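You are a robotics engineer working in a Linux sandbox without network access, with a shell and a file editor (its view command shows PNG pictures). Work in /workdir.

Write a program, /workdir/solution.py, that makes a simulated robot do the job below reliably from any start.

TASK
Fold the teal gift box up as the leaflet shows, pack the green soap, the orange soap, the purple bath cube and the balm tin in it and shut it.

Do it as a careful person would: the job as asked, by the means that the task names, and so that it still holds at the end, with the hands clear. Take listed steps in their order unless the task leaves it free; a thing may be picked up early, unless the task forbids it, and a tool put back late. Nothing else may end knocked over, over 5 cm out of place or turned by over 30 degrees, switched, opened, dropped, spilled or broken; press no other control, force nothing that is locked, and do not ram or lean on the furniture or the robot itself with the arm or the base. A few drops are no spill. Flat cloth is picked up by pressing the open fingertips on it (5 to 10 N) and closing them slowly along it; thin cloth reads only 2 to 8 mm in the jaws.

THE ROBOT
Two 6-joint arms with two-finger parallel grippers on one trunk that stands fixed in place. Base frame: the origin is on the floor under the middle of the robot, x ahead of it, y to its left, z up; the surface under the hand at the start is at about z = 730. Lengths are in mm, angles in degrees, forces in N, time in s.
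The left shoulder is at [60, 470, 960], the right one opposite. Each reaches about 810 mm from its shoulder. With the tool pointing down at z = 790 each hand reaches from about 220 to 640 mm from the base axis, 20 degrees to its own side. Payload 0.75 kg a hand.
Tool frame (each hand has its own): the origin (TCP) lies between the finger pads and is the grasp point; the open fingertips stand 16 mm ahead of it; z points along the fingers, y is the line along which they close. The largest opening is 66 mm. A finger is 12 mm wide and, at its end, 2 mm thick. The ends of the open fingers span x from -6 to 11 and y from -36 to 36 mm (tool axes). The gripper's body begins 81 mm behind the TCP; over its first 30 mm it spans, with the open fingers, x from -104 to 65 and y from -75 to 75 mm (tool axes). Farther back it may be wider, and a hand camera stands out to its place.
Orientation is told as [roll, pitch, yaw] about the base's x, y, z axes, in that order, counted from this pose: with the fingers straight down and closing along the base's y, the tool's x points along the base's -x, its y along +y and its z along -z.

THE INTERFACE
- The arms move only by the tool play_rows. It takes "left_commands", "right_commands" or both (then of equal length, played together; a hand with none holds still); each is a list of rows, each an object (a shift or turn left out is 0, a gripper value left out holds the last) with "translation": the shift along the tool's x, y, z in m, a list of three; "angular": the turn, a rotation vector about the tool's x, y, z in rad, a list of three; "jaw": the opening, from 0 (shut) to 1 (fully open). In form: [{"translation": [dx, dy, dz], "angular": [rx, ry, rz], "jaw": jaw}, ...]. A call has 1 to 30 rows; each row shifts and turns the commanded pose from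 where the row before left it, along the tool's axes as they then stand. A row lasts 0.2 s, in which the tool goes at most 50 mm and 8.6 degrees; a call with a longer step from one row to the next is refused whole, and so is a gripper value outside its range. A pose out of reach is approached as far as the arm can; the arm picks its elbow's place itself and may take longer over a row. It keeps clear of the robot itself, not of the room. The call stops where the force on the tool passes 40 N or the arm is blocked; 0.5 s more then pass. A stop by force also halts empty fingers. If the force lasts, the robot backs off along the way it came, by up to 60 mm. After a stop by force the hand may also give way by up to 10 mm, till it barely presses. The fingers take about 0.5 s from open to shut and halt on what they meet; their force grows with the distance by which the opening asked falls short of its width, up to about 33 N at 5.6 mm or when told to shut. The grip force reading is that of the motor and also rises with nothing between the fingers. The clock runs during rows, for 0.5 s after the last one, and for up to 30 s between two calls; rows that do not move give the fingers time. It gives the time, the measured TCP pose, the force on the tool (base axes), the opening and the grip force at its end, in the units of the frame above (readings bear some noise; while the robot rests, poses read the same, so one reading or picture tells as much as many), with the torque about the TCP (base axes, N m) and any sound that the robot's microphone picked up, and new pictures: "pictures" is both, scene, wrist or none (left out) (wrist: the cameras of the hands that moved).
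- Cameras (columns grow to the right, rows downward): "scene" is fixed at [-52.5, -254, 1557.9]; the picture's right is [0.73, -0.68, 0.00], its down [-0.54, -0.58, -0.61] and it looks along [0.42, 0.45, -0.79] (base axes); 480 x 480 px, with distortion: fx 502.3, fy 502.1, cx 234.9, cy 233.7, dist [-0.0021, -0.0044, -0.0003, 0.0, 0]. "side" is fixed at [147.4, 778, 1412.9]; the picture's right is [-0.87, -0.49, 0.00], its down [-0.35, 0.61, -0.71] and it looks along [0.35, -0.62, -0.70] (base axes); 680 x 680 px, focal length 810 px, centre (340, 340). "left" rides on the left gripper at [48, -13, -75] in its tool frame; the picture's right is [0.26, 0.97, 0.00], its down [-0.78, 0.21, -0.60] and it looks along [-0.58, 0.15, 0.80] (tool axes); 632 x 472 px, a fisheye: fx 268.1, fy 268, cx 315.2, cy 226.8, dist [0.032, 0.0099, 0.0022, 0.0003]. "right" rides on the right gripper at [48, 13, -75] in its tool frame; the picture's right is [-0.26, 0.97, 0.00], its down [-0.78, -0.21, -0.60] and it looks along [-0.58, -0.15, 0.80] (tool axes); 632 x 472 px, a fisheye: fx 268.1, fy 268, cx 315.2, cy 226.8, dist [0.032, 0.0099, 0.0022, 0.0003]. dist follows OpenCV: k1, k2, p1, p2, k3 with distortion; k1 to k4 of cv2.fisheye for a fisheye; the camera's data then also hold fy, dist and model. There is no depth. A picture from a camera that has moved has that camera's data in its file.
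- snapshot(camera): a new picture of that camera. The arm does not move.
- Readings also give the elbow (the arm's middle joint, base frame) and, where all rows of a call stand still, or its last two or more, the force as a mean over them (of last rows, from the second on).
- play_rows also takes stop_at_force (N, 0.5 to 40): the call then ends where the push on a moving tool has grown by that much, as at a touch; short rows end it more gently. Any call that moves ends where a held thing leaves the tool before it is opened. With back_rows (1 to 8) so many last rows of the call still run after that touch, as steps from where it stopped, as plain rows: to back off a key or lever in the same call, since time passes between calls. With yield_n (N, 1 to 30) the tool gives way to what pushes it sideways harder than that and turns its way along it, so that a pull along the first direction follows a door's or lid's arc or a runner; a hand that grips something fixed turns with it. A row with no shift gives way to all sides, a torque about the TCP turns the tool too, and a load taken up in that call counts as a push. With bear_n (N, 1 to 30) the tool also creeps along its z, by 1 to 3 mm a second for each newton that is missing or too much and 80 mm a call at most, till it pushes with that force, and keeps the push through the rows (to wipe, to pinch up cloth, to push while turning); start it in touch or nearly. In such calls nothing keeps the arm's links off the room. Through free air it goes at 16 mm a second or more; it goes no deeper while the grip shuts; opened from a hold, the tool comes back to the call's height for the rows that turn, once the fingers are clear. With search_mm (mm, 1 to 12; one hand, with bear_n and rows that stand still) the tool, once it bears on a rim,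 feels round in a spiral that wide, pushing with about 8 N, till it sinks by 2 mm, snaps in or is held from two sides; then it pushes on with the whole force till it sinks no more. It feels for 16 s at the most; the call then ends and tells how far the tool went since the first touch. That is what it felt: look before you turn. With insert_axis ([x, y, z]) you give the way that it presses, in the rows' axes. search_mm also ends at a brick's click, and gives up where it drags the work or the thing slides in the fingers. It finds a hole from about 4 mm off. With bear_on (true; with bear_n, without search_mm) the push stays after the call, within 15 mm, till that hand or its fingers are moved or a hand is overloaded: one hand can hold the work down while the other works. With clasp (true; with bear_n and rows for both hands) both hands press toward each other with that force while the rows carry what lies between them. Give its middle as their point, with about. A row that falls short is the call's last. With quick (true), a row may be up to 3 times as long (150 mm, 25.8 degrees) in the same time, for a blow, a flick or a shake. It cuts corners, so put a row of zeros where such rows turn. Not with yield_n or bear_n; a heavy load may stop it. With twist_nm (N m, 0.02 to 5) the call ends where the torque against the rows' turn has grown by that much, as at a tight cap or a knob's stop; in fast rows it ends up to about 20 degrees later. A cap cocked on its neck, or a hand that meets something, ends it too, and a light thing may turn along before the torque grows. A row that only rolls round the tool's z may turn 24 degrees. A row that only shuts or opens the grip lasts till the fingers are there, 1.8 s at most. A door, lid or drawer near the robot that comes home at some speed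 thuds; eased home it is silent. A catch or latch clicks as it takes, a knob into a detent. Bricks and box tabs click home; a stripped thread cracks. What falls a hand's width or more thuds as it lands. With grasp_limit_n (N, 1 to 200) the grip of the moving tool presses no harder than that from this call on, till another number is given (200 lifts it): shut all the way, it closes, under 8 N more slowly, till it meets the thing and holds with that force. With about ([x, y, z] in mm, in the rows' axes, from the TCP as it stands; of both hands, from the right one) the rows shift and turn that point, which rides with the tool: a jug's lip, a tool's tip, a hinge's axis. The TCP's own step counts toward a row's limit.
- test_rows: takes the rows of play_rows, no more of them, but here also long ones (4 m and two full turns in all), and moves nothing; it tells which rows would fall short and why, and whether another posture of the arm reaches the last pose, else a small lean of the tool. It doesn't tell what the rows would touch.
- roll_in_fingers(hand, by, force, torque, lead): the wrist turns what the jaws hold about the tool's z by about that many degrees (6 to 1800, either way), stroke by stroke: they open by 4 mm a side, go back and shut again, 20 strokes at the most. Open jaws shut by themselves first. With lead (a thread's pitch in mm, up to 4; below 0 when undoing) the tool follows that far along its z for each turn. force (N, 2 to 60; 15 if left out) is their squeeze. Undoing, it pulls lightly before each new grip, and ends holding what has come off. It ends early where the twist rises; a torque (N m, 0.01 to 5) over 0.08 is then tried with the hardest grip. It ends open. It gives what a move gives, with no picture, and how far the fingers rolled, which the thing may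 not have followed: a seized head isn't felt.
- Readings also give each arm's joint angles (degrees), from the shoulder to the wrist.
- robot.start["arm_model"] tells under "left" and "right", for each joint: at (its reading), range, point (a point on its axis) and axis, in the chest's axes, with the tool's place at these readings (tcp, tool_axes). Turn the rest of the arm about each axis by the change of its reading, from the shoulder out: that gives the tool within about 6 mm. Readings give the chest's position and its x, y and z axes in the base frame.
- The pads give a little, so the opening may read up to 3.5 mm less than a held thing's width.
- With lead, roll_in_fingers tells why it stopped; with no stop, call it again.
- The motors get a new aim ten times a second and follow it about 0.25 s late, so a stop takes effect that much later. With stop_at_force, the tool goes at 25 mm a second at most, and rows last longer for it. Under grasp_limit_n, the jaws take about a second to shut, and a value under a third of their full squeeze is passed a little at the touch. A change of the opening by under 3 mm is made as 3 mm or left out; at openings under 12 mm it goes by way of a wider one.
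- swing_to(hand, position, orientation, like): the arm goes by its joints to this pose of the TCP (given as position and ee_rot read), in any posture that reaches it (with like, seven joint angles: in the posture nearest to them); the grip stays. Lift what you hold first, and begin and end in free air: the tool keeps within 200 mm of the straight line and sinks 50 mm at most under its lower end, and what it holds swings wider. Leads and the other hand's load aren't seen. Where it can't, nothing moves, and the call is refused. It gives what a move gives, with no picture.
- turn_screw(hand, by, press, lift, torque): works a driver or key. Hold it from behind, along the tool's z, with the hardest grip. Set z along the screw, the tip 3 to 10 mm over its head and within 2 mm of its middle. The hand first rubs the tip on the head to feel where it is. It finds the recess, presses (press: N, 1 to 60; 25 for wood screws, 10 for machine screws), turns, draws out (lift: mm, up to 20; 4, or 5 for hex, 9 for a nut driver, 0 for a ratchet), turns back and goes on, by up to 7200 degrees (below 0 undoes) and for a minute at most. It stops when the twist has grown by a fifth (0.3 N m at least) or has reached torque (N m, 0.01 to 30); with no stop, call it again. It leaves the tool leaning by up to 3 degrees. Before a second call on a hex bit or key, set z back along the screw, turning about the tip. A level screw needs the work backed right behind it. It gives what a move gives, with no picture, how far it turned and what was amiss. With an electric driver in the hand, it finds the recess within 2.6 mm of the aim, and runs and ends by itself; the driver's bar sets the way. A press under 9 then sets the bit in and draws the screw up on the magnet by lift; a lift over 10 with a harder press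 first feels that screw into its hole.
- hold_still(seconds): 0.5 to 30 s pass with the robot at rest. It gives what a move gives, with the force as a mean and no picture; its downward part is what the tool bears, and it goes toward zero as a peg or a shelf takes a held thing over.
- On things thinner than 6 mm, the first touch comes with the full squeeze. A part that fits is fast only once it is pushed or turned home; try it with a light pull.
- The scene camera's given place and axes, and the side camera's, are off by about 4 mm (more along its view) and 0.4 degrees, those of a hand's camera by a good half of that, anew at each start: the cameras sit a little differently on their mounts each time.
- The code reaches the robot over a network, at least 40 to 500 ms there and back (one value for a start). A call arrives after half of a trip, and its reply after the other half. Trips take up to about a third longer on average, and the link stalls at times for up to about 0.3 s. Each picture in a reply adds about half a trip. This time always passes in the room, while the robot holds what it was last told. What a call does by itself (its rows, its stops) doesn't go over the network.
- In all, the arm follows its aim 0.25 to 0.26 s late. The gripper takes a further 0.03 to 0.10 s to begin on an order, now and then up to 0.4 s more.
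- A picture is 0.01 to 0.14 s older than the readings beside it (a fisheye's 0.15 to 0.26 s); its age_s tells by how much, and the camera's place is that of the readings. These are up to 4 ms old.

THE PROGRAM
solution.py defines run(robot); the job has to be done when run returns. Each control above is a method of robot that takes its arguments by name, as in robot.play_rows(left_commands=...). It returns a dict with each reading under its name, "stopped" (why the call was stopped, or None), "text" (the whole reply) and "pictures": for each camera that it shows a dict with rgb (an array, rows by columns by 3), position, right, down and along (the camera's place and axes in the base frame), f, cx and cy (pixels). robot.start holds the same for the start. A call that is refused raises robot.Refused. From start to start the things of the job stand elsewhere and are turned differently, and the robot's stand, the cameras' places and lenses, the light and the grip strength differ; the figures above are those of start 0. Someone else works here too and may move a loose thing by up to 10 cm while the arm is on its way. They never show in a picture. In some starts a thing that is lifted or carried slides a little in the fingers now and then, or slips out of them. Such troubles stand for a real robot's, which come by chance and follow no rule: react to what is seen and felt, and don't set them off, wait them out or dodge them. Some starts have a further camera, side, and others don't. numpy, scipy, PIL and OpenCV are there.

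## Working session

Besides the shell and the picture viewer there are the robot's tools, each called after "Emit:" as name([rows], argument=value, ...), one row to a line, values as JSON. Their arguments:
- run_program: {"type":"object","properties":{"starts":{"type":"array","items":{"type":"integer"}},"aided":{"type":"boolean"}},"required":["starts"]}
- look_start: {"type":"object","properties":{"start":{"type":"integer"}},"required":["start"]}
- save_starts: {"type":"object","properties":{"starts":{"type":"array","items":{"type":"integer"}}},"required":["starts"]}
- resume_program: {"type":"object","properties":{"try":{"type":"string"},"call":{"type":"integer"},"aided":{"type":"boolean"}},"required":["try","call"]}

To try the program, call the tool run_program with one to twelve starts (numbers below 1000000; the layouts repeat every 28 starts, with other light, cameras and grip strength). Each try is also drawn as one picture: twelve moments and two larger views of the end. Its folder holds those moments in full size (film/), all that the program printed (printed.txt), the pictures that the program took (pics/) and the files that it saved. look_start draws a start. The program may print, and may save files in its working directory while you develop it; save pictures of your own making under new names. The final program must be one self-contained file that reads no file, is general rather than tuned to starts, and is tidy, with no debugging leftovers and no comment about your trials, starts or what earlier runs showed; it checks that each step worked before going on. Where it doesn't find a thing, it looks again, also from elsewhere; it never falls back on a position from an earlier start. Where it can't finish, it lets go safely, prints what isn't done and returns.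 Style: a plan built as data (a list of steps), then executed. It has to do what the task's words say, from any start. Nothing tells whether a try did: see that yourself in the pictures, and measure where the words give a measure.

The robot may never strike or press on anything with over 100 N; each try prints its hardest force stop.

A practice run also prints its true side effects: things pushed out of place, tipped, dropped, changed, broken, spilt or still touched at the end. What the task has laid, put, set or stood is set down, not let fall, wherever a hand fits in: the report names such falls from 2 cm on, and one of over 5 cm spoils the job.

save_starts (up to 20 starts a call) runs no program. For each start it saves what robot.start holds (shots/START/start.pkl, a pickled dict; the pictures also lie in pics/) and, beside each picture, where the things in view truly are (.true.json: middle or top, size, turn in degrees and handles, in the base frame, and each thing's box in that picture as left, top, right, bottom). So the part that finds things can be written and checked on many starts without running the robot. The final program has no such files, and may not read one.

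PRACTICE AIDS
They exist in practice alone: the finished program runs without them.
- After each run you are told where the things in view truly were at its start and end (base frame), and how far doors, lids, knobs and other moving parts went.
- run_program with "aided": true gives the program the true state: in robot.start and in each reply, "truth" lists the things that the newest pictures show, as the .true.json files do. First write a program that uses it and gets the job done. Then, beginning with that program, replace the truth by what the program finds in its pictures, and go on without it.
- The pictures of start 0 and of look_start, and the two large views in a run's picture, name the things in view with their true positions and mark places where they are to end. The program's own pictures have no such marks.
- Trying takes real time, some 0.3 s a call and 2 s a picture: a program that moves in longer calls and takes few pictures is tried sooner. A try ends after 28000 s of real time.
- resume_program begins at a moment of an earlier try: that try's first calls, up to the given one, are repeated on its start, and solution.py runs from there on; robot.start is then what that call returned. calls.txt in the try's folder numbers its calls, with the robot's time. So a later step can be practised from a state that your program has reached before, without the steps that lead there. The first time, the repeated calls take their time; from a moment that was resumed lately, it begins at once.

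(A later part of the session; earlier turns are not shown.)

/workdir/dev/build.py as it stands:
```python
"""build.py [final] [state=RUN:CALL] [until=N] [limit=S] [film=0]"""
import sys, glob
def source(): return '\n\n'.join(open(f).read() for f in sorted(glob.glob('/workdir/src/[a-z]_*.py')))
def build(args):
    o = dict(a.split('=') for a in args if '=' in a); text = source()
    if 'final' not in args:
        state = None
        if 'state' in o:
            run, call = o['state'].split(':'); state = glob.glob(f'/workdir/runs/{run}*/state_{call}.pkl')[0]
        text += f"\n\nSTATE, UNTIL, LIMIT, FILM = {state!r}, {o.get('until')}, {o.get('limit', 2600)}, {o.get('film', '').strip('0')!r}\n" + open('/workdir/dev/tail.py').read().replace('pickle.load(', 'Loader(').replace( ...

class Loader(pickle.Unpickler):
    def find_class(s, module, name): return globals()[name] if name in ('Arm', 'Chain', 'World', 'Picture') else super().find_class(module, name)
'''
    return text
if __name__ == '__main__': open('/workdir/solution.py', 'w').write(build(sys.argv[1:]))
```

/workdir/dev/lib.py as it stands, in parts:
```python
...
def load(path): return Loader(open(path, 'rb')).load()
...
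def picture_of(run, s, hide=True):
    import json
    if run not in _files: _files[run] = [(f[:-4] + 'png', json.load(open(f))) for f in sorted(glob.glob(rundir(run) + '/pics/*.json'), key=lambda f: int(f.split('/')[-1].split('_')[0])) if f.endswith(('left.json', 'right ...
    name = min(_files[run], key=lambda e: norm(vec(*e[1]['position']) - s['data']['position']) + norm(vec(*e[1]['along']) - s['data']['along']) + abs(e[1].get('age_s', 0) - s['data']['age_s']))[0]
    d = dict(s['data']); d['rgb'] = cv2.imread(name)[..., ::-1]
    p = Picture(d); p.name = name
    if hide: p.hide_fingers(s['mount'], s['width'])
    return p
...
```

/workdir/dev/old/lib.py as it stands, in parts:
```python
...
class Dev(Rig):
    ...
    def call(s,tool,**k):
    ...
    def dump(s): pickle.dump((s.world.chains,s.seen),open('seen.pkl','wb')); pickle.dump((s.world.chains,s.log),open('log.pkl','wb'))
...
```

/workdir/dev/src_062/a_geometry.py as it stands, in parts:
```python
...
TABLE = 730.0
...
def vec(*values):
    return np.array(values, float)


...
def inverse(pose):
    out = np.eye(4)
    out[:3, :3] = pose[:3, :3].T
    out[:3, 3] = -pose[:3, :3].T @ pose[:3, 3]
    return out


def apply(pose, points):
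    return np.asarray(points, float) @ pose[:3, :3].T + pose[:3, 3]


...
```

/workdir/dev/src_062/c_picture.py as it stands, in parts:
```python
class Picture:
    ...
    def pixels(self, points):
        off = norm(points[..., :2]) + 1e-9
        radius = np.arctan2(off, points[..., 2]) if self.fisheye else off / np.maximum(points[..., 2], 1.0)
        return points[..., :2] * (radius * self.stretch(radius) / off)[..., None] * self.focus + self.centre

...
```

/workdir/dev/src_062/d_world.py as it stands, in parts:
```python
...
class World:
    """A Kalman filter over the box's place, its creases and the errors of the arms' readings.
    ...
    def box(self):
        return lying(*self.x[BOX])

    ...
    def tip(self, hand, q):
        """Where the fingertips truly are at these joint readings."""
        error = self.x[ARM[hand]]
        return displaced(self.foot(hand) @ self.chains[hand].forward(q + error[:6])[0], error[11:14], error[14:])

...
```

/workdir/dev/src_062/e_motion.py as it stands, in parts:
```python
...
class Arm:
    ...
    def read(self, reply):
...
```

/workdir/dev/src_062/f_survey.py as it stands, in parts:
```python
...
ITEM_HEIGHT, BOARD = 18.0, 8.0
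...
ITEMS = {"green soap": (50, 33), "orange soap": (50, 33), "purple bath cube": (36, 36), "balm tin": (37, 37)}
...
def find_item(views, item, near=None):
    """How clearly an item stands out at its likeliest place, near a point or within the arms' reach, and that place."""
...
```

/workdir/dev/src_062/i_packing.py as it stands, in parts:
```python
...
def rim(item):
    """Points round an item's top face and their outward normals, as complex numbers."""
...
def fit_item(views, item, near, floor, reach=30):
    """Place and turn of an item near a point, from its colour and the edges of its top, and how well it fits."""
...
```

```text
truly, at the start (base frame, mm): teal gift box middle [371.0, 151.0, 731.0], turned -45.0 degrees; green soap middle [442.0, -280.0, 747.0], turned -167.0 degrees; teal gift box inside top [372.0, 152.0, 732.0], turned -45.0 degrees; orange soap middle [344.0, -211.0, 747.0], turned -174.0 degrees; purple bath cube middle [357.0, -294.0, 747.0], turned -165.0 degrees; balm tin middle [429.0, -197.0, 747.0], turned -171.0 degrees; bamboo soap board middle [393.0, -245.0, 734.0], turned -171.0 degrees; teal gift box front wall middle [310.0, 90.0, 731.0], turned to -0.0 degrees (shut 90.0, open 0.0); teal gift box wall top middle [289.0, 69.0, 731.0], turned to 0.0 degrees (shut 90.0, open 0.0); teal gift box right front ear middle [393.0, 6.0, 731.0], turned to -0.0 degrees (shut 90.0, open 0.0); teal gift box inner wall middle [268.0, 49.0, 731.0], turned to 0.0 degrees (shut 90.0, open 0.0); teal gift box right side middle [454.0, 67.0, 731.0], turned to -0.0 degrees (shut 90.0, open 0.0); teal gift box left front ear middle [227.0, 174.0, 731.0], turned to -0.0 degrees (shut 90.0, open 0.0); teal gift box back wall middle [433.0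, 212.0, 731.0], turned to -0.0 degrees (shut 90.0, open 0.0); teal gift box right back ear middle [515.0, 128.0, 731.0], turned to 0.0 degrees (shut 90.0, open 0.0); teal gift box left side middle [288.0, 235.0, 731.0], turned to -0.0 degrees (shut 90.0, open 0.0)
truly, at the end (base frame, mm): teal gift box middle [335.0, 187.0, 731.0], turned 1.0 degrees; green soap middle [307.0, 171.0, 741.0], turned -89.0 degrees; teal gift box inside top [335.0, 189.0, 732.0], turned 1.0 degrees; orange soap middle [370.0, 167.0, 741.0], turned 93.0 degrees; purple bath cube middle [307.0, 225.0, 741.0], turned 92.0 degrees; balm tin middle [364.0, 225.0, 741.0], turned -111.0 degrees; teal gift box wall top middle [336.0, 130.0, 785.0], turned to 93.4 degrees (shut 90.0, open 0.0); teal gift box left lid wing middle [247.0, 189.0, 763.0], turned to 88.9 degrees (shut 90.0, open 0.0); teal gift box left side middle [245.0, 186.0, 758.0], turned to 91.4 degrees (shut 90.0, open 0.0); teal gift box lid middle [335.0, 193.0, 783.0], turned to 93.7 degrees (shut 90.0, open 0.0); teal gift box lid flap middle [336.0, 136.0, 759.0], turned to 86.1 degrees (shut 90.0, open 0.0); teal gift box inner wall middle [336.0, 133.0, 758.0], turned to 85.8 degrees (shut 90.0, open 0.0); teal gift box front wall middle [336.0, 128.0, 758.0], turned to 89.5 degrees (shut 90.0, open 0.0); teal gift box left back ear middle [273.0, 244.0, 757.0], turned to 89.6 degrees (shut 90.0, open 0.0); teal gift box back wall middle [334.0, 248.0, 758.0], turned to 87.9 degrees (shut 90.0, open 0.0); teal gift box right lid wing middle [422.0, 191.0, 763.0], turned to 90.0 degrees (shut 90.0, open 0.0)
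truly, parts that move: teal gift box front wall turns from 90 (shut) to 0 (open) degrees: -0 at the start, -3.7 to 90.5 on the way, 89.5 at the end; teal gift box wall top turns from 90 (shut) to 0 (open) degrees: 0 at the start, -1.6 to 94.9 on the way, 93.4 at the end; teal gift box right front ear turns from 90 (shut) to 0 (open) degrees: -0 at the start, -12.6 to 147.4 on the way, 89.6 at the end; teal gift box inner wall turns from 90 (shut) to 0 (open) degrees: 0 at the start, 0 to 137.2 on the way, 85.8 at the end; teal gift box right side turns from 90 (shut) to 0 (open) degrees: -0 at the start, -0 to 147 on the way, 90.1 at the end; teal gift box left front ear turns from 90 (shut) to 0 (open) degrees: -0 at the start, -6.4 to 150.3 on the way, 89.6 at the end; teal gift box back wall turns from 90 (shut) to 0 (open) degrees: -0 at the start, -2.6 to 90.5 on the way, 87.9 at the end; teal gift box right back ear turns from 90 (shut) to 0 (open) degrees: 0 at the start, -12.8 to 151.8 on the way, 89.5 at the end
lift a side: a pose is out of the left arm's reach
pack the orange soap: the orange soap isn't where it was
The box is folded, packed and shut.

start 41: the program ran to its end; ended at 1415 s after 709 calls; force stops 0; side effects: none; picture: runs/062_start41/film.png
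truly, at the start (base frame, mm): teal gift box middle [364.0, 239.0, 731.0], turned -70.0 degrees; green soap middle [417.0, -9.0, 747.0], turned -72.0 degrees; teal gift box inside top [365.0, 240.0, 732.0], turned -70.0 degrees; orange soap middle [357.0, -113.0, 747.0], turned -79.0 degrees; purple bath cube middle [438.0, -92.0, 747.0], turned -70.0 degrees; balm tin middle [336.0, -29.0, 747.0], turned -76.0 degrees; teal gift box right side middle [405.0, 129.0, 731.0], turned to -0.0 degrees (shut 90.0, open 0.0); teal gift box right front ear middle [324.0, 99.0, 731.0], turned to -0.0 degrees (shut 90.0, open 0.0); teal gift box front wall middle [283.0, 209.0, 731.0], turned to -0.0 degrees (shut 90.0, open 0.0); teal gift box right back ear middle [486.0, 159.0, 731.0], turned to 0.0 degrees (shut 90.0, open 0.0); teal gift box wall top middle [256.0, 199.0, 731.0], turned to -0.0 degrees (shut 90.0, open 0.0); teal gift box back wall middle [446.0, 269.0, 731.0], turned to -0.0 degrees (shut 90.0, open 0.0); teal gift box inner wall middle [228.0, 189.0, 731.0], turned to -0.0 degrees (shut 90.0, open 0.0); teal gift box left side middle [323.0, 350.0, 731.0], turned to -0.0 degrees (shut 90.0, open 0.0); teal gift box right lid wing middle [564.0, 199.0, 731.0], turned to 0.0 degrees (shut 90.0, open 0.0); teal gift box lid middle [523.0, 298.0, 731.0], turned to -0.0 degrees (shut 90.0, open 0.0)
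truly, at the end (base frame, mm): teal gift box middle [332.0, 189.0, 731.0], turned 1.0 degrees; green soap middle [297.0, 168.0, 741.0], turned 91.0 degrees; teal gift box inside top [332.0, 190.0, 732.0], turned 1.0 degrees; orange soap middle [362.0, 183.0, 741.0], turned 93.0 degrees; purple bath cube middle [303.0, 223.0, 741.0], turned -88.0 degrees; balm tin middle [361.0, 226.0, 741.0], turned 105.0 degrees; teal gift box back wall middle [330.0, 249.0, 758.0], turned to 87.8 degrees (shut 90.0, open 0.0); teal gift box lid middle [331.0, 194.0, 783.0], turned to 93.7 degrees (shut 90.0, open 0.0); teal gift box left back ear middle [268.0, 245.0, 758.0], turned to 89.5 degrees (shut 90.0, open 0.0); teal gift box right back ear middle [393.0, 247.0, 758.0], turned to 89.5 degrees (shut 90.0, open 0.0); teal gift box left lid wing middle [244.0, 190.0, 763.0], turned to 90.2 degrees (shut 90.0, open 0.0); teal gift box left side middle [240.0, 187.0, 758.0], turned to 89.6 degrees (shut 90.0, open 0.0); teal gift box wall top middle [333.0, 131.0, 785.0], turned to 91.6 degrees (shut 90.0, open 0.0); teal gift box lid flap middle [333.0, 137.0, 759.0], turned to 86.2 degrees (shut 90.0, open 0.0); teal gift box right side middle [423.0, 190.0, 758.0], turned to 89.6 degrees (shut 90.0, open 0.0); teal gift box inner wall middle [333.0, 134.0, 758.0], turned to 87.7 degrees (shut 90.0, open 0.0)
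truly, parts that move: teal gift box right side turns from 90 (shut) to 0 (open) degrees: -0 at the start, -0 to 146 on the way, 89.6 at the end; teal gift box right front ear turns from 90 (shut) to 0 (open) degrees: -0 at the start, -10.6 to 148.6 on the way, 89.6 at the end; teal gift box front wall turns from 90 (shut) to 0 (open) degrees: -0 at the start, -1.1 to 90.5 on the way, 89.5 at the end; teal gift box right back ear turns from 90 (shut) to 0 (open) degrees: 0 at the start, -10.9 to 150.4 on the way, 89.5 at the end; teal gift box wall top turns from 90 (shut) to 0 (open) degrees: -0 at the start, -2.2 to 92.8 on the way, 91.6 at the end; teal gift box back wall turns from 90 (shut) to 0 (open) degrees: -0 at the start, -2.3 to 90.5 on the way, 87.8 at the end; teal gift box inner wall turns from 90 (shut) to 0 (open) degrees: -0 at the start, -0 to 140.3 on the way, 87.7 at the end; teal gift box left side turns from 90 (shut) to 0 (open) degrees: -0 at the start, -0 to 145.1 on the way, 89.6 at the end
roll the front wall over and lock it: the right hand is held off its place
roll the front wall over and lock it: the right hand is held off its place
The box is folded, packed and shut.

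start 42: the program ran to its end; ended at 1677 s after 779 calls; force stops 0; side effects: none; picture: runs/062_start42/film.png
truly, at the start (base frame, mm): teal gift box middle [367.0, 320.0, 731.0], turned -107.0 degrees; green soap middle [360.0, -62.0, 747.0], turned 18.0 degrees; teal gift box inside top [368.0, 320.0, 732.0], turned -107.0 degrees; orange soap middle [463.0, -123.0, 747.0], turned 11.0 degrees; purple bath cube middle [443.0, -41.0, 747.0], turned 20.0 degrees; balm tin middle [380.0, -143.0, 747.0], turned 14.0 degrees; teal gift box right back ear middle [416.0, 183.0, 731.0], turned to 0.0 degrees (shut 90.0, open 0.0); teal gift box right side middle [333.0, 207.0, 731.0], turned to -0.0 degrees (shut 90.0, open 0.0); teal gift box back wall middle [450.0, 295.0, 731.0], turned to -0.0 degrees (shut 90.0, open 0.0); teal gift box right lid wing middle [502.0, 168.0, 731.0], turned to 0.0 degrees (shut 90.0, open 0.0); teal gift box lid middle [530.0, 271.0, 731.0], turned to -0.0 degrees (shut 90.0, open 0.0); bamboo soap board middle [412.0, -92.0, 734.0], turned 14.0 degrees; teal gift box right front ear middle [250.0, 232.0, 731.0], turned to -0.0 degrees (shut 90.0, open 0.0); teal gift box front wall middle [284.0, 345.0, 731.0], turned to -0.0 degrees (shut 90.0, open 0.0); teal gift box wall top middle [256.0, 354.0, 731.0], turned to -0.0 degrees (shut 90.0, open 0.0); teal gift box lid flap middle [605.0, 249.0, 731.0], turned to -0.0 degrees (shut 90.0, open 0.0)
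truly, at the end (base frame, mm): teal gift box middle [333.0, 185.0, 731.0], turned 1.0 degrees; green soap middle [303.0, 171.0, 741.0], turned 91.0 degrees; teal gift box inside top [333.0, 187.0, 732.0], turned 1.0 degrees; orange soap middle [365.0, 168.0, 741.0], turned 93.0 degrees; purple bath cube middle [301.0, 220.0, 741.0], turned -179.0 degrees; teal gift box wall top middle [335.0, 128.0, 785.0], turned to 91.5 degrees (shut 90.0, open 0.0); teal gift box left lid wing middle [246.0, 187.0, 763.0], turned to 91.0 degrees (shut 90.0, open 0.0); teal gift box left front ear middle [273.0, 127.0, 758.0], turned to 89.6 degrees (shut 90.0, open 0.0); teal gift box lid middle [333.0, 191.0, 783.0], turned to 93.7 degrees (shut 90.0, open 0.0); teal gift box left side middle [242.0, 184.0, 758.0], turned to 89.5 degrees (shut 90.0, open 0.0); teal gift box lid flap middle [335.0, 134.0, 759.0], turned to 86.1 degrees (shut 90.0, open 0.0); teal gift box inner wall middle [335.0, 131.0, 758.0], turned to 87.8 degrees (shut 90.0, open 0.0); teal gift box front wall middle [335.0, 126.0, 758.0], turned to 89.5 degrees (shut 90.0, open 0.0); teal gift box left back ear middle [270.0, 242.0, 758.0], turned to 89.5 degrees (shut 90.0, open 0.0); teal gift box back wall middle [332.0, 246.0, 758.0], turned to 87.8 degrees (shut 90.0, open 0.0); teal gift box right side middle [425.0, 187.0, 758.0], turned to 89.7 degrees (shut 90.0, open 0.0)
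truly, parts that move: teal gift box right back ear turns from 90 (shut) to 0 (open) degrees: 0 at the start, -9.4 to 150.5 on the way, 89.5 at the end; teal gift box right side turns from 90 (shut) to 0 (open) degrees: -0 at the start, -0 to 145.4 on the way, 89.7 at the end; teal gift box back wall turns from 90 (shut) to 0 (open) degrees: -0 at the start, -2.1 to 87.8 on the way, 87.8 at the end; teal gift box right lid wing turns from 90 (shut) to 0 (open) degrees: 0 at the start, 0 to 156.6 on the way, 90 at the end; teal gift box lid turns from 90 (shut) to 0 (open) degrees: -0 at the start, -2.3 to 93.7 on the way, 93.7 at the end; teal gift box right front ear turns from 90 (shut) to 0 (open) degrees: -0 at the start, -9.2 to 149.5 on the way, 89.6 at the end; teal gift box front wall turns from 90 (shut) to 0 (open) degrees: -0 at the start, -2.1 to 90.5 on the way, 89.5 at the end; teal gift box wall top turns from 90 (shut) to 0 (open) degrees: -0 at the start, -2.3 to 92.8 on the way, 91.5 at the end
roll the front wall over and lock it: the right hand is held off its place
The box is folded, packed and shut.

start 44: the program ran to its end; ended at 1641 s after 792 calls; force stops 0; side effects: none; picture: runs/062_start44/film.png
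truly, at the start (base frame, mm): teal gift box middle [381.0, 276.0, 731.0], turned 39.0 degrees; green soap middle [395.0, -92.0, 747.0], turned 70.0 degrees; teal gift box inside top [380.0, 277.0, 732.0], turned 39.0 degrees; orange soap middle [507.0, -47.0, 747.0], turned 63.0 degrees; purple bath cube middle [430.0, -13.0, 747.0], turned 72.0 degrees; balm tin middle [472.0, -126.0, 747.0], turned 66.0 degrees; teal gift box left side middle [290.0, 202.0, 731.0], turned to -0.0 degrees (shut 90.0, open 0.0); teal gift box front wall middle [436.0, 209.0, 731.0], turned to -0.0 degrees (shut 90.0, open 0.0); teal gift box left front ear middle [344.0, 135.0, 731.0], turned to -0.0 degrees (shut 90.0, open 0.0); teal gift box wall top middle [454.0, 186.0, 731.0], turned to 0.0 degrees (shut 90.0, open 0.0); bamboo soap board middle [451.0, -69.0, 734.0], turned 66.0 degrees; teal gift box inner wall middle [473.0, 164.0, 731.0], turned to 0.0 degrees (shut 90.0, open 0.0); teal gift box back wall middle [326.0, 343.0, 731.0], turned to -0.0 degrees (shut 90.0, open 0.0); teal gift box left back ear middle [236.0, 268.0, 731.0], turned to 0.0 degrees (shut 90.0, open 0.0); teal gift box right side middle [473.0, 351.0, 731.0], turned to -0.0 degrees (shut 90.0, open 0.0); teal gift box right front ear middle [527.0, 283.0, 731.0], turned to -0.0 degrees (shut 90.0, open 0.0)
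truly, at the end (base frame, mm): teal gift box middle [345.0, 185.0, 731.0], turned -1.0 degrees; green soap middle [314.0, 176.0, 741.0], turned -90.0 degrees; teal gift box inside top [345.0, 186.0, 732.0], turned -1.0 degrees; orange soap middle [379.0, 169.0, 741.0], turned 90.0 degrees; purple bath cube middle [315.0, 222.0, 741.0], turned 179.0 degrees; balm tin middle [371.0, 220.0, 741.0], turned 124.0 degrees; teal gift box right lid wing middle [433.0, 187.0, 763.0], turned to 90.4 degrees (shut 90.0, open 0.0); teal gift box lid middle [345.0, 190.0, 783.0], turned to 93.9 degrees (shut 90.0, open 0.0); teal gift box right side middle [437.0, 184.0, 758.0], turned to 89.7 degrees (shut 90.0, open 0.0); teal gift box wall top middle [345.0, 127.0, 785.0], turned to 90.2 degrees (shut 90.0, open 0.0); teal gift box right back ear middle [408.0, 242.0, 758.0], turned to 89.5 degrees (shut 90.0, open 0.0); teal gift box lid flap middle [345.0, 134.0, 759.0], turned to 86.0 degrees (shut 90.0, open 0.0); teal gift box inner wall middle [345.0, 130.0, 758.0], turned to 89.0 degrees (shut 90.0, open 0.0); teal gift box front wall middle [345.0, 125.0, 758.0], turned to 89.5 degrees (shut 90.0, open 0.0); teal gift box back wall middle [346.0, 246.0, 758.0], turned to 87.9 degrees (shut 90.0, open 0.0); teal gift box left back ear middle [284.0, 243.0, 758.0], turned to 89.5 degrees (shut 90.0, open 0.0)
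truly, parts that move: teal gift box left side turns from 90 (shut) to 0 (open) degrees: -0 at the start, -0 to 144.3 on the way, 89.6 at the end; teal gift box front wall turns from 90 (shut) to 0 (open) degrees: -0 at the start, -2.2 to 90.5 on the way, 89.5 at the end; teal gift box left front ear turns from 90 (shut) to 0 (open) degrees: -0 at the start, -7 to 151.2 on the way, 89.6 at the end; teal gift box wall top turns from 90 (shut) to 0 (open) degrees: 0 at the start, -1.2 to 91.7 on the way, 90.2 at the end; teal gift box inner wall turns from 90 (shut) to 0 (open) degrees: 0 at the start, 0 to 136.1 on the way, 89 at the end; teal gift box back wall turns from 90 (shut) to 0 (open) degrees: -0 at the start, -2.5 to 90.4 on the way, 87.9 at the end; teal gift box left back ear turns from 90 (shut) to 0 (open) degrees: 0 at the start, -7.3 to 150 on the way, 89.5 at the end; teal gift box right side turns from 90 (shut) to 0 (open) degrees: -0 at the start, -0 to 147 on the way, 89.7 at the end
pack the purple bath cube: the purple bath cube isn't where it was
The box is folded, packed and shut.
```

```bash
cd /workdir; for s in 33 40 44; do echo == $s; grep -n "FAILED" runs/062_start$s/trace.txt | cut -c1-220; done; for s in 36 41 42; do echo == $s; grep -n "FAILED" runs/062_start$s/trace.txt | cut -c1-220; done; grep -c "LOST\|MISS" runs/062_start*/trace.txt; cat dev/tr.py | head -30; cat dev/over.py
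```

```text
== 33
313:307 t685 FAILED Failed('the right hand is held off its place') ['fold_front:1680', 'roll_over:1607', 'check_place:855']
609:609 t1339 FAILED Failed("the orange soap isn't where it was") ['pack:1996', 'take:1945']
== 40
16:15 t32 FAILED Failed("a pose is out of the left arm's reach") ['lift_a_side:1434', 'lever:1352', 'move:850', 'follow:846', 'postures:826']
648:647 t1404 FAILED Failed("the orange soap isn't where it was") ['pack:1996', 'take:1945']
== 44
694:683 t1391 FAILED Failed("the purple bath cube isn't where it was") ['pack:1996', 'take:1945']
== 36
49:46 t97 FAILED Failed("the jaws didn't shut on the card") ['stand_up:1440', 'make_room:1259', 'carry:1244', 'pinch:1169', 'grip_card:1127']
472:459 t1052 FAILED Failed("the jaws didn't shut on the card") ['stand_up:1445', 'bend:1410', 'pinch:1169', 'grip_card:1127']
== 41
333:326 t650 FAILED Failed('the right hand is held off its place') ['fold_front:1680', 'roll_over:1607', 'check_place:855']
369:360 t722 FAILED Failed('the right hand is held off its place') ['fold_front:1680', 'roll_over:1607', 'check_place:855']
== 42
398:387 t823 FAILED Failed('the right hand is held off its place') ['fold_front:1680', 'roll_over:1607', 'check_place:855']
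runs/062_start31/trace.txt:0
runs/062_start33/trace.txt:2
runs/062_start34/trace.txt:1
runs/062_start35/trace.txt:0
runs/062_start36/trace.txt:2
runs/062_start37/trace.txt:1
runs/062_start38/trace.txt:2
runs/062_start39/trace.txt:2
runs/062_start40/trace.txt:5
runs/062_start41/trace.txt:3
runs/062_start42/trace.txt:0
runs/062_start44/trace.txt:1
"""tr.py RUN_START [first last] : whole lines in a range, else a digest"""
import sys,glob,re,warnings; warnings.simplefilter("ignore")
def lines(key):
    r,s=key.split('_'); return open(glob.glob(f'/workdir/runs/{r}*_start{s}/trace.txt')[0]).read().splitlines()
def squeeze(l,last):
    out=[]
    for w in l.split():
        m=re.match(r'([a-z]+)=(-?\d+)(?:/(-?\d+))?(?:~(\d+))?$',w)
        if m:
            k=m[1]; v=int(m[2]); t=int(m[3]) if m[3] else v; sp=int(m[4] or 0)
            if abs(v-last.get(k,0))<4 and abs(v-t)<5 and sp<5: continue
            last[k]=v
        out.append(w)
    l=' '.join(out); l=re.sub(r'stopped in row (\d+) \(\w+ hand\): the (held thing left|force on the tool passed its limit at \d+).*',r'r\1 \2',l)
    l=re.sub(r'\[ +','[',l); l=re.sub(r'(stand_up|fold_front|lift_a_side|pack|turn_ears)>(?=\w)','',l); l=l.replace('approach>travel','app').replace('>travel','>tr')
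    return re.sub(r'(settle|tr|app|release|withdraw|inspect|approach|grip_card):\d+',r'\1',l)
if __name__=='__main__':
    last={}; rng=list(map(int,sys.argv[2:4]))
    for l in lines(sys.argv[1]):
        n=int(l.split()[0])
        if rng:
            if '##' in l or 'look' in l or rng[0]<=n<=rng[1]: s=squeeze(l,last)
            if rng[0]<=n<=rng[1]: print(re.sub(r' t\d+','',s,count=1))
        elif re.search('##|FAILED|LOST|MISS|TILT|force on',l):
            s=squeeze(l,last); s=re.sub(r'## (roll the front wall over and lock it|stand up the|turn in|pack the)',lambda m:'## front' if 'roll' in m[0] else '##',s); print(re.sub(r' moved\[.*?\]','',re.sub(r' t\d+','',s,count=1)))
"""over.py RUN_START call [call...] : prior (red) and posterior (yellow) outlines on the pictures -> /tmp/o.png"""
import sys; exec(open('/workdir/dev/lib.py').read())
def rd(key): r, s = key.split('_'); return f'{r}_start{s}'
run = rd(sys.argv[1])
def rundir(run): return glob.glob(f'/workdir/runs/{run}')[0]
chains, seen = load(rundir(run) + '/seen.pkl'); out = []
for c in map(int, sys.argv[2:]):
    s = [s for s in seen if s['call'] == c][0]; p = picture_of(run, s); im = p.rgb[..., ::-1].astype(np.uint8).copy()
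    for x, col in ((s['x'], (0, 0, 255)), (s.get('post'), (0, 255, 255))):
        if x is None: continue
        w = World(chains); w.x = x.copy(); cam = w.tip(s['hand'], s['q']) @ s['mount']; k, px, n, free = w.outline(p, cam)
        for (u, v), f in zip(px, free): cv2.circle(im, (int(u), int(v)), 2 if f else 1, col, -1)
    cv2.putText(im, str(c), (10, 30), 0, 1, (255, 255, 255), 2); out.append(im)
while len(out) % 2 and len(out) > 1: out.append(out[0] * 0)
cv2.imwrite('/tmp/o.png', np.vstack([np.hstack(out[i:i + 2]) for i in range(0, len(out), 2)]))
```

```bash
cd /workdir; python3 dev/tr.py 062_33 598 625 | cut -c1-200; echo; python3 dev/tr.py 062_40 640 660 | cut -c1-200; echo; python3 dev/tr.py 062_44 672 695 | cut -c1-200; cat dev/lib.py
```

```text
598 R set_down:1978 5 [-33 42 71][0 31 -90] e[-2 1 0] F[5 9 -5] w47.5
599 R set_down>release 2 [-33 41 72][0 30 -90] e[-2 0 0] F[-2 -4 -5] w66.0
600 look r pack:2005 0.83 @340 109 0 moved[-0. -0.8 -0.1] err[0.1 -3.3 0. ]
600 ## pack the orange soap | @340 109 0
603 R locate>hover>tr 21 [0 -83 169][0 0 0] e[1 0 -1] F[-7 -10 -1] w66.0
605 R locate>hover>tr 8 [93 -189 170][0 0 0] e[0 0 1] F[15 16 1] w66.0
607 R take>tr>park:894 13 [-31 -397 201][0 0 0] e[-1 2 1] F[8 7 1] w66.0
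608 L take>tr 20 [45 -89 68][0 0 -90] e[-1 -2 1] F[2 -3 4] w66.0
609 FAILED Failed("the orange soap isn't where it was") ['pack:1996', 'take:1945']
610 L regain>let_go:2040 3 [45 -89 70][0 0 -90] e[1 1 3] F[-8 12 0] w66.0
611 L regain>let_go>withdraw 7 [44 -89 155][0 1 -90] e[0 2 -4] F[1 0 -6] w66.0
612 L regain>park:894 17 [-9 322 199][0 0 0] e[1 0 -1] F[0 1 5] w66.0
613 L regain>inspect>tr 16 [-81 131 194][0 0 -90] e[-1 -1 -1] F[-6 7 -2] w66.0
614 look l regain>inspect 0.87 @341 112 0 moved[1.4 3.1 0.3] err[1.5 -0.2 0.3]
614 ## pack the orange soap | @341 112 0
615 L park:894 16 [-9 318 200][-1 0 0] e[1 0 1] F[1 -1 6] w66.0
618 R locate>hover>tr 11 [77 -233 167][0 0 0] e[-2 0 -2] F[-10 -11 -3] w66.0
620 R take>tr 16 [99 -236 70][0 -19 -81] e[1 1 2] F[3 4 3] w66.0
622 R take:1948 2 [100 -218 58][0 -18 -72] e[-1 -1 -1] F[-11 -14 3] w66.0
623 R take>settle 5 [99 -218 31][-1 -19 -72] e[-2 0 -2] F[-6 -7 2] w66.0
624 R take>settle 3 [99 -218 30][-1 -19 -72] e[-2 0 -2] F[-6 -6 3] w66.0
625 R take>settle 3 [101 -217 30][0 -18 -72] e[0 1 -3] F[4 5 1] w66.0

642 R locate>hover>tr 21 [0 -309 173][0 0 0] e[2 3 4] F[9 10 -2] w66.0
644 R locate>hover>tr 5 [-17 -318 171][0 0 0] e[1 2 2] F[9 8 0] w66.0
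646 R take>tr 18 [-26 -328 70][0 -24 -87] e[-2 0 1] F[3 3 4] w66.0
647 FAILED Failed("the orange soap isn't where it was") ['pack:1996', 'take:1945']
648 R regain>let_go:2040 3 [-26 -329 69][0 -24 -87] e[1 -1 -1] F[4 7 -2] w66.0
649 R regain>let_go>withdraw 7 [-30 -319 161][0 -24 -88] e[-3 -2 2] F[0 -1 -6] w66.0
650 R regain>park:894 18 [-34 -406 201][0 0 0] e[0 0 2] F[8 7 1] w66.0
651 L regain>inspect>tr 16 [-81 132 188][0 0 -90] e[-1 0 0] F[-5 6 0] w65.8
652 look l regain>inspect 0.63 bw=38~30 @346 116 1 moved[4.9 -0.3 0.2] err[9.1 -2.2 0.5]
653 L regain>inspect>tr 8 [0 54 185][0 0 -91] e[0 2 -3] F[-9 8 -2] w65.8
654 look l regain>inspect 0.83 @341 118 -0 moved[-5.2 2.7 -0.7] err[3.9 0.4 -0.2]
654 ## pack the orange soap | @341 118 -0
655 L park:894 16 [-12 310 199][0 0 0] e[1 -2 0] F[9 -2 2] w65.8
658 R locate>hover>tr 7 [-8 -320 168][0 0 0] e[-1 -2 -1] F[-6 -9 1] w66.0
660 R take>tr 30 [-20 -311 70][0 -18 -171] e[1 0 1] F[2 2 4] w66.0

672 L set_down:1978 5 [31 38 68][0 1 -90] e[0 1 -1] F[-1 2 -7] w48.0
673 L set_down>release 2 [31 38 69][0 1 -90] e[0 1 0] F[-2 1 -6] w66.0
674 look l pack:2005 0.81 @337 118 -1 moved[4.8 1.3 -0.2] err[-3.3 1.2 -0.2]
674 ## pack the purple bath cube | @337 118 -1
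675 L park:894 20 [-12 310 200][0 0 1] e[0 -1 1] F[1 0 6] w66.0
678 R locate>hover>tr 16 [91 -143 168][0 0 1] e[-1 -1 -1] F[-15 -20 -4] w66.0
680 R take>tr>park:894 16 [-17 -408 201][0 0 1] e[1 1 2] F[9 8 1] w66.0
681 L take>tr 30 [92 -128 152][0 10 163] e[1 -1 1] F[14 -22 1] w66.0
682 L take>tr 4 [90 -127 69][0 9 163] e[0 0 1] F[2 -4 4] w66.0
683 FAILED Failed("the purple bath cube isn't where it was") ['pack:1996', 'take:1945']
684 L regain>let_go:2040 3 [91 -129 74][0 10 164] e[1 1 5] F[-10 17 -1] w66.0
685 L regain>let_go>withdraw 7 [84 -128 157][0 9 163] e[-2 1 -2] F[-1 2 -6] w66.0
686 L regain>park:894 30 [-12 312 207][0 0 1] e[1 0 1] F[10 -2 0] w66.0
687 L regain>park:894 2 [-12 312 200][0 0 1] e[1 1 1] F[1 0 4] w66.0
688 L regain>inspect>tr 16 [-80 132 195][0 0 -89] e[-1 0 -1] F[-6 7 -2] w66.0
689 look l regain>inspect 0.86 @337 120 -1 moved[0.8 1.8 -0.1] err[-2.6 3. -0.3]
690 L regain>inspect>tr 16 [-33 182 195][0 0 1] e[-1 1 -1] F[-6 3 0] w66.0
691 look l regain>inspect 0.92 @336 121 -1 moved[-1.2 0.5 0.2] err[-3.7 3.6 -0.1]
691 ## pack the purple bath cube | @336 121 -1
692 L park:894 8 [-13 309 200][0 0 1] e[0 -1 1] F[2 -1 5] w66.0
695 R locate>hover>tr 14 [94 -164 168][0 0 1] e[-2 -1 -1] F[-15 -19 -4] w66.0
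"""the dev build in one namespace, for offline use"""
import sys, glob
sys.path.insert(0, '/workdir/dev')
from build import build
open('/tmp/built.py', 'w').write(build(['film=0']))
exec(compile(open('/tmp/built.py').read(), '/tmp/built.py', 'exec'), globals())
def load(path): return Loader(open(path, 'rb')).load()
def rundir(run): return sorted(glob.glob(f'/workdir/runs/{run}*'))[-1]
_files = {}
def picture_of(run, s, hide=True):
    import json
    if run not in _files: _files[run] = [(f[:-4] + 'png', json.load(open(f))) for f in sorted(glob.glob(rundir(run) + '/pics/*.json'), key=lambda f: int(f.split('/')[-1].split('_')[0])) if f.endswith(('left.json', 'right.json'))]
    name = min(_files[run], key=lambda e: norm(vec(*e[1]['position']) - s['data']['position']) + norm(vec(*e[1]['along']) - s['data']['along']) + abs(e[1].get('age_s', 0) - s['data']['age_s']))[0]
    d = dict(s['data']); d['rgb'] = cv2.imread(name)[..., ::-1]
    p = Picture(d); p.name = name
    if hide: p.hide_fingers(s['mount'], s['width'])
    return p
def parts(hand,w):
    sy=-1 if hand=='left' else 1
    B=dict(rail=((-36,28),(-77,77),(92,128)),block=((-124,-36),(-25,25),(110,160)),stalk=((20,63),(sy*13-16,sy*13+16),(82,112)),body=((-33,33),(-33,33),(128,240)))
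    for s in(1,-1):
        for h0,h1 in((0,6),(6,14),(14,24),(24,36),(36,50),(50,66),(66,92)):
            h=min((h0+h1)/2,66); B[f'f{s}_{h0}']=((-4.8-.35*h,4.8+.21*h),tuple(sorted((s*w/2,s*(w/2+2.7+.4*h)))),(h0,h1))
    return B
_clouds={}
def cloud(hand,w,gap=6):
    key=hand,round(w),gap
    if key not in _clouds:
        P=[];N=[]
        for n,b in parts(hand,round(w)).items():
            g=np.stack(np.meshgrid(*[np.linspace(a,c,int((c-a)/gap)+2) for a,c in b],indexing='ij'),-1); m=np.ones(g.shape[:3],bool); m[1:-1,1:-1,1:-1]=0
            P.append(g[m]*(1,1,-1)); N+=[n]*m.sum()
        _clouds[key]=np.vstack(P),np.array(N)
    return _clouds[key]
def hands(TL,wl,TR,wr,gap=6):
    P,N=cloud('left',wl,gap); P=apply(inverse(TR)@TL,P)*(1,1,-1); best=(1e9,)
    for n,b in parts('right',wr).items():
        b=np.array(b,float); d=np.maximum(b[:,0]-P,P-b[:,1]); d=norm(np.maximum(d,0))+np.minimum(d.max(1),0); best=min(best,(round(d.min()),str(N[d.argmin()]),n))
    return best
def angles_of(**k):
    inv={v:n for n,v in SHORT.items()}; a=np.zeros(14)
    for s,v in k.items(): a[INDEX[inv[s]]-1]=v
    return a
def card(hand,T,w,angles,skip=(),hmin=14,gap=6):
    P,N=cloud(hand,w,gap); k=-P[:,2]>=hmin; P=apply(T,P[k]); N=N[k]; res=[(round(P[:,2].min()),str(N[P[:,2].argmin()]),'table')]
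    for i,M in enumerate(placed_panels(np.eye(4),angles)):
        if SHORT[NAMES[i]] in skip: continue
        Q=apply(inverse(M),P); o=np.maximum((Q[:,:2]@BOUNDS[i,:,:2].T+BOUNDS[i,:,2]).max(1),0); d=np.hypot(o,Q[:,2]); res.append((round(d.min()),str(N[d.argmin()]),SHORT[NAMES[i]]))
    return sorted(res)[:3]
```

```bash
cd /workdir; cat > dev/items_dbg.py <<'E'
"""items_dbg.py RUN_START item call... : pictures with the truth of an item"""
import sys; exec(open('/workdir/dev/lib.py').read())
r, s = sys.argv[1].split('_'); run = f'{r}_start{s}'; item = [i for i in ITEMS if sys.argv[2] in i][0]
chains, seen = load(f'/workdir/runs/{run}/seen.pkl'); out = []
for c in map(int, sys.argv[3:]):
    s = [s for s in seen if s['call'] == c][0]; p = picture_of(run, s); im = p.rgb[..., ::-1].astype(np.uint8).copy()
    w = World(chains); w.x = s['x'].copy(); cam = w.tip(s['hand'], s['q']) @ s['mount']
    t = s['true'][item]
    clear, point = find_item([(p, cam)], item, None); fit, place = fit_item([(p, cam)], item, point, TABLE + BOARD, 30)
    c2, p2 = find_item([(p, cam)], item, vec(*t[0][:2])); f2, pl2 = fit_item([(p, cam)], item, p2, TABLE + BOARD, 14)
    print(c, s['hand'], s['where'], 'true', t, item in s['fresh'], 'free', round(float(clear), 2), round(fit, 2), place, 'near', round(float(c2), 2), round(f2, 2), pl2)
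    for pl, col in ((place, (0, 0, 255)), (vec(*t[0][:2], t[1]), (0, 255, 255))):
        pts = rim(item)[0] * np.exp(1j * np.radians(pl[2])) + pl[0] + 1j * pl[1]
        for u, v in p.pixels(apply(inverse(cam), np.c_[pts.real, pts.imag, np.full(len(pts), TABLE + BOARD + ITEM_HEIGHT)])): cv2.circle(im, (int(u), int(v)), 1, col, -1)
    cv2.putText(im, str(c), (10, 30), 0, 1, (255, 255, 255), 2); out.append(im)
while len(out) % 2 and len(out) > 1: out.append(out[0] * 0)
cv2.imwrite('/tmp/o.png', np.vstack([np.hstack(out[i:i + 2]) for i in range(0, len(out), 2)]))
E
python3 dev/items_dbg.py 062_33 orange 604 606 609 619; cp /tmp/o.png /tmp/o33.png; python3 dev/items_dbg.py 062_40 orange 643 645 647 659; cp /tmp/o.png /tmp/o40.png; python3 dev/items_dbg.py 062_44 purple 679 683 696;  cp /tmp/o.png /tmp/o44.png
```

```text
604 right pack>locate:1931 true ([443.0, -111.0, 747.0], 100.0, 0) True free 0.16 0.74 [423. -78.   3.] near 0.16 0.72 [426. -81.  15.]
606 right pack>locate:1931 true ([443.0, -111.0, 747.0], 100.0, 0) True free 0.12 0.82 [386.  22.   0.] near 0.08 0.58 [ 413. -117.   99.]
609 left pack>take:1943 true ([443.0, -111.0, 747.0], 100.0, 0) True free 0.32 1.15 [429. -75. 123.] near 0.32 1.15 [429. -75. 123.]
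619 right pack>locate:1931 true ([443.0, -111.0, 747.0], 100.0, 0) True free 0.2 0.83 [ 439. -114.   99.] near 0.2 0.83 [ 439. -114.   99.]
643 right pack>locate:1931 true ([344.0, -210.0, 747.0], -174.0, 0) True free 0.15 0.73 [ 328. -188.   24.] near 0.15 0.73 [ 328. -188.   24.]
645 right pack>locate:1931 true ([344.0, -210.0, 747.0], -174.0, 0) True free 0.16 0.76 [ 319. -201.   93.] near 0.16 0.76 [ 319. -201.   93.]
647 right pack>take:1943 true ([344.0, -210.0, 747.0], -174.0, 0) True free 0.23 1.01 [ 346. -202.    6.] near 0.23 1.01 [ 346. -202.    6.]
659 right pack>locate:1931 true ([344.0, -210.0, 747.0], -174.0, 0) True free 0.18 0.78 [ 329. -191.    9.] near 0.18 0.78 [ 329. -191.    9.]
679 right pack>locate:1931 true ([430.0, -13.0, 747.0], 72.0, 0) True free 0.5 1.88 [423. -10. 162.] near 0.5 1.88 [423. -10. 162.]
683 left pack>take:1943 true ([432.0, -49.0, 747.0], 72.0, 0) True free 0.44 1.73 [429. -48.  72.] near 0.44 1.73 [429. -48.  72.]
696 right pack>locate:1931 true ([432.0, -49.0, 747.0], 72.0, 0) True free 0.44 1.8 [426. -46. 162.] near 0.44 1.8 [426. -46. 162.]
```

View /tmp/o33.png

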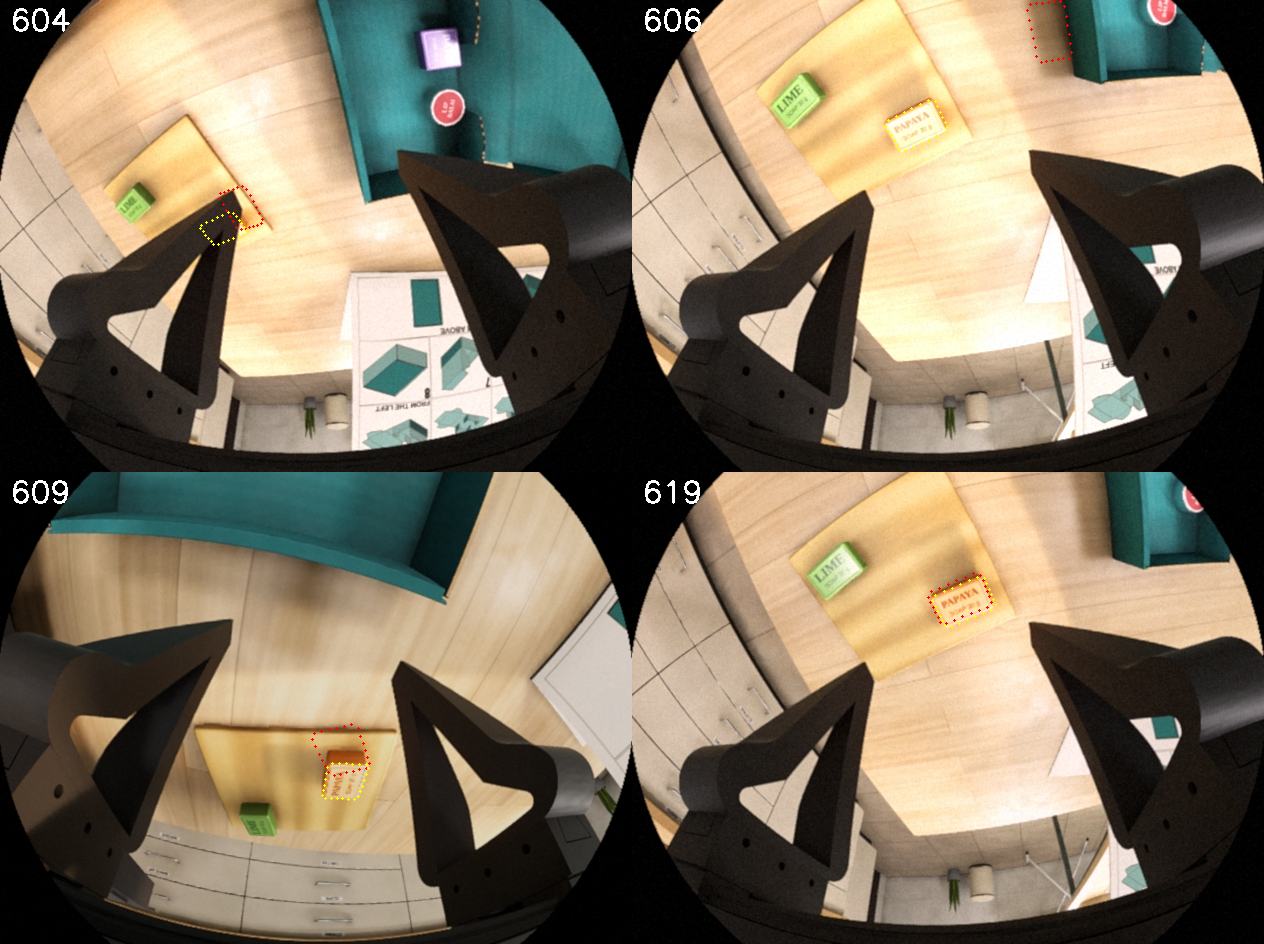

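View /tmp/o40.png

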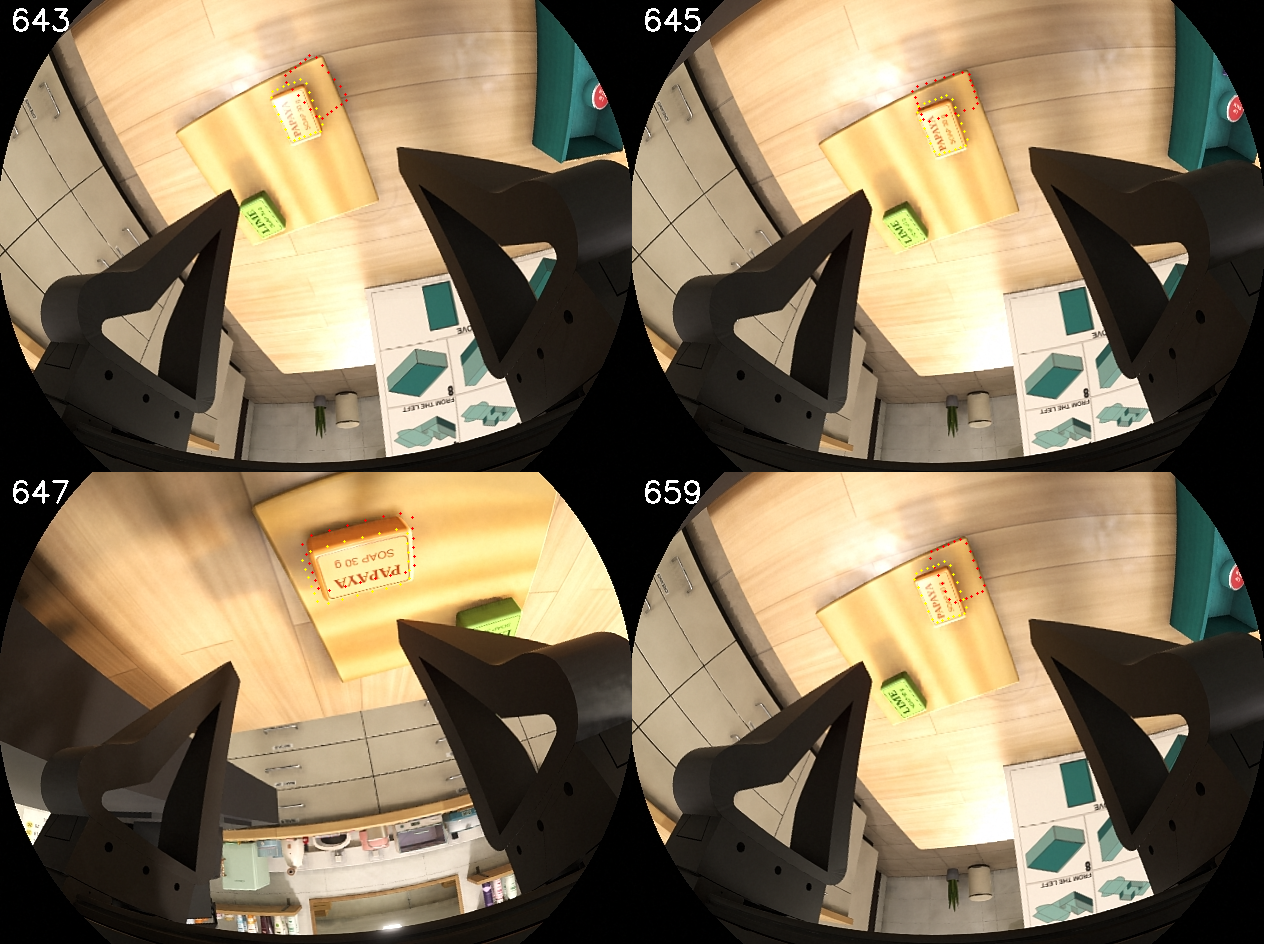

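```bash
cd /workdir; ls runs | sed 's/_start.*//' | uniq -c | tail -20; cat > dev/item_set.py <<'E'
"""collects hand views of the items with their truth -> /tmp/items.pkl"""
import sys; exec(open('/workdir/dev/lib.py').read())
out = []
for d in sorted(glob.glob('/workdir/runs/0[4-9]*_start*')):
    run = d.split('/')[-1]
    try: chains, seen = load(d + '/seen.pkl')
    except Exception as e: continue
    import re as _re
    marks = [(int(l.split()[0]), l.split('## pack the ')[1].split(' |')[0]) for l in open(d + '/trace.txt') if '## pack the ' in l]
    for s in seen:
        kind = [k for k in ('locate', 'take', 'set_down', 'pack:') if k in s['where'].split('>')[-1] + (':' if ':' not in s['where'] else '')]
        if not kind or not marks or s['call'] < marks[0][0]: continue
        item = [m for c, m in marks if c <= s['call']][-1]
        if item not in s['fresh']: continue
        w = World(chains); w.x = s['x'].copy()
        try: p = picture_of(run, s)
        except Exception as e: continue
        out.append(dict(run=run, call=s['call'], kind=kind[0], hand=s['hand'], item=item, true={i: s['fresh'].get(i) for i in ITEMS}, name=p.name, data=s['data'], mount=s['mount'], width=s['width'], cam=w.tip(s['hand'], s['q']) @ s['mount'], box=w.box()))
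pickle.dump(out, open('/tmp/items.pkl', 'wb'))
print(Counter((o['item'], o['kind']) for o in out))
E
python3 dev/item_set.py
```

```text
     10 043
      4 044
      2 045
     10 046
      8 047
      4 048
      4 049
      4 050
     10 051
      1 052
      8 053
      8 054
      1 055
      1 056
      1 057
      1 058
      1 059
      1 060
      8 061
     12 062Traceback (most recent call last):
  File "/workdir/dev/item_set.py", line 9, in <module>
    marks = [(int(l.split()[0]), l.split('## pack the ')[1].split(' |')[0]) for l in open(d + '/trace.txt') if '## pack the ' in l]
                                                                                     ~~~~^^^^^^^^^^^^^^^^^^
FileNotFoundError: [Errno 2] No such file or directory: '/workdir/runs/040_start19/trace.txt'
```

```bash
cd /workdir; sed -i "s#    import re as _re#    if not os.path.exists(d + '/trace.txt'): continue#" dev/item_set.py; python3 dev/item_set.py; df -h /workdir | tail -1; ls runs/062_start33/pics | head -5; ls runs/062_start33/pics | grep -c scene
```

```text
Counter({('orange soap', 'take'): 81, ('orange soap', 'pack:'): 80, ('balm tin', 'take'): 71, ('orange soap', 'set_down'): 70, ('green soap', 'pack:'): 67, ('green soap', 'locate'): 63, ('balm tin', 'set_down'): 60, ('orange soap', 'locate'): 58, ('balm tin', 'locate'): 47, ('purple bath cube', 'take'): 46, ('purple bath cube', 'locate'): 45, ('purple bath cube', 'pack:'): 39, ('green soap', 'take'): 39, ('purple bath cube', 'set_down'): 32, ('balm tin', 'pack:'): 31, ('green soap', 'set_down'): 30})
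/dev/vda        252G   12G   70G  14% /
000_left.json
000_left.png
000_right.json
000_right.png
000_scene.json
14
```

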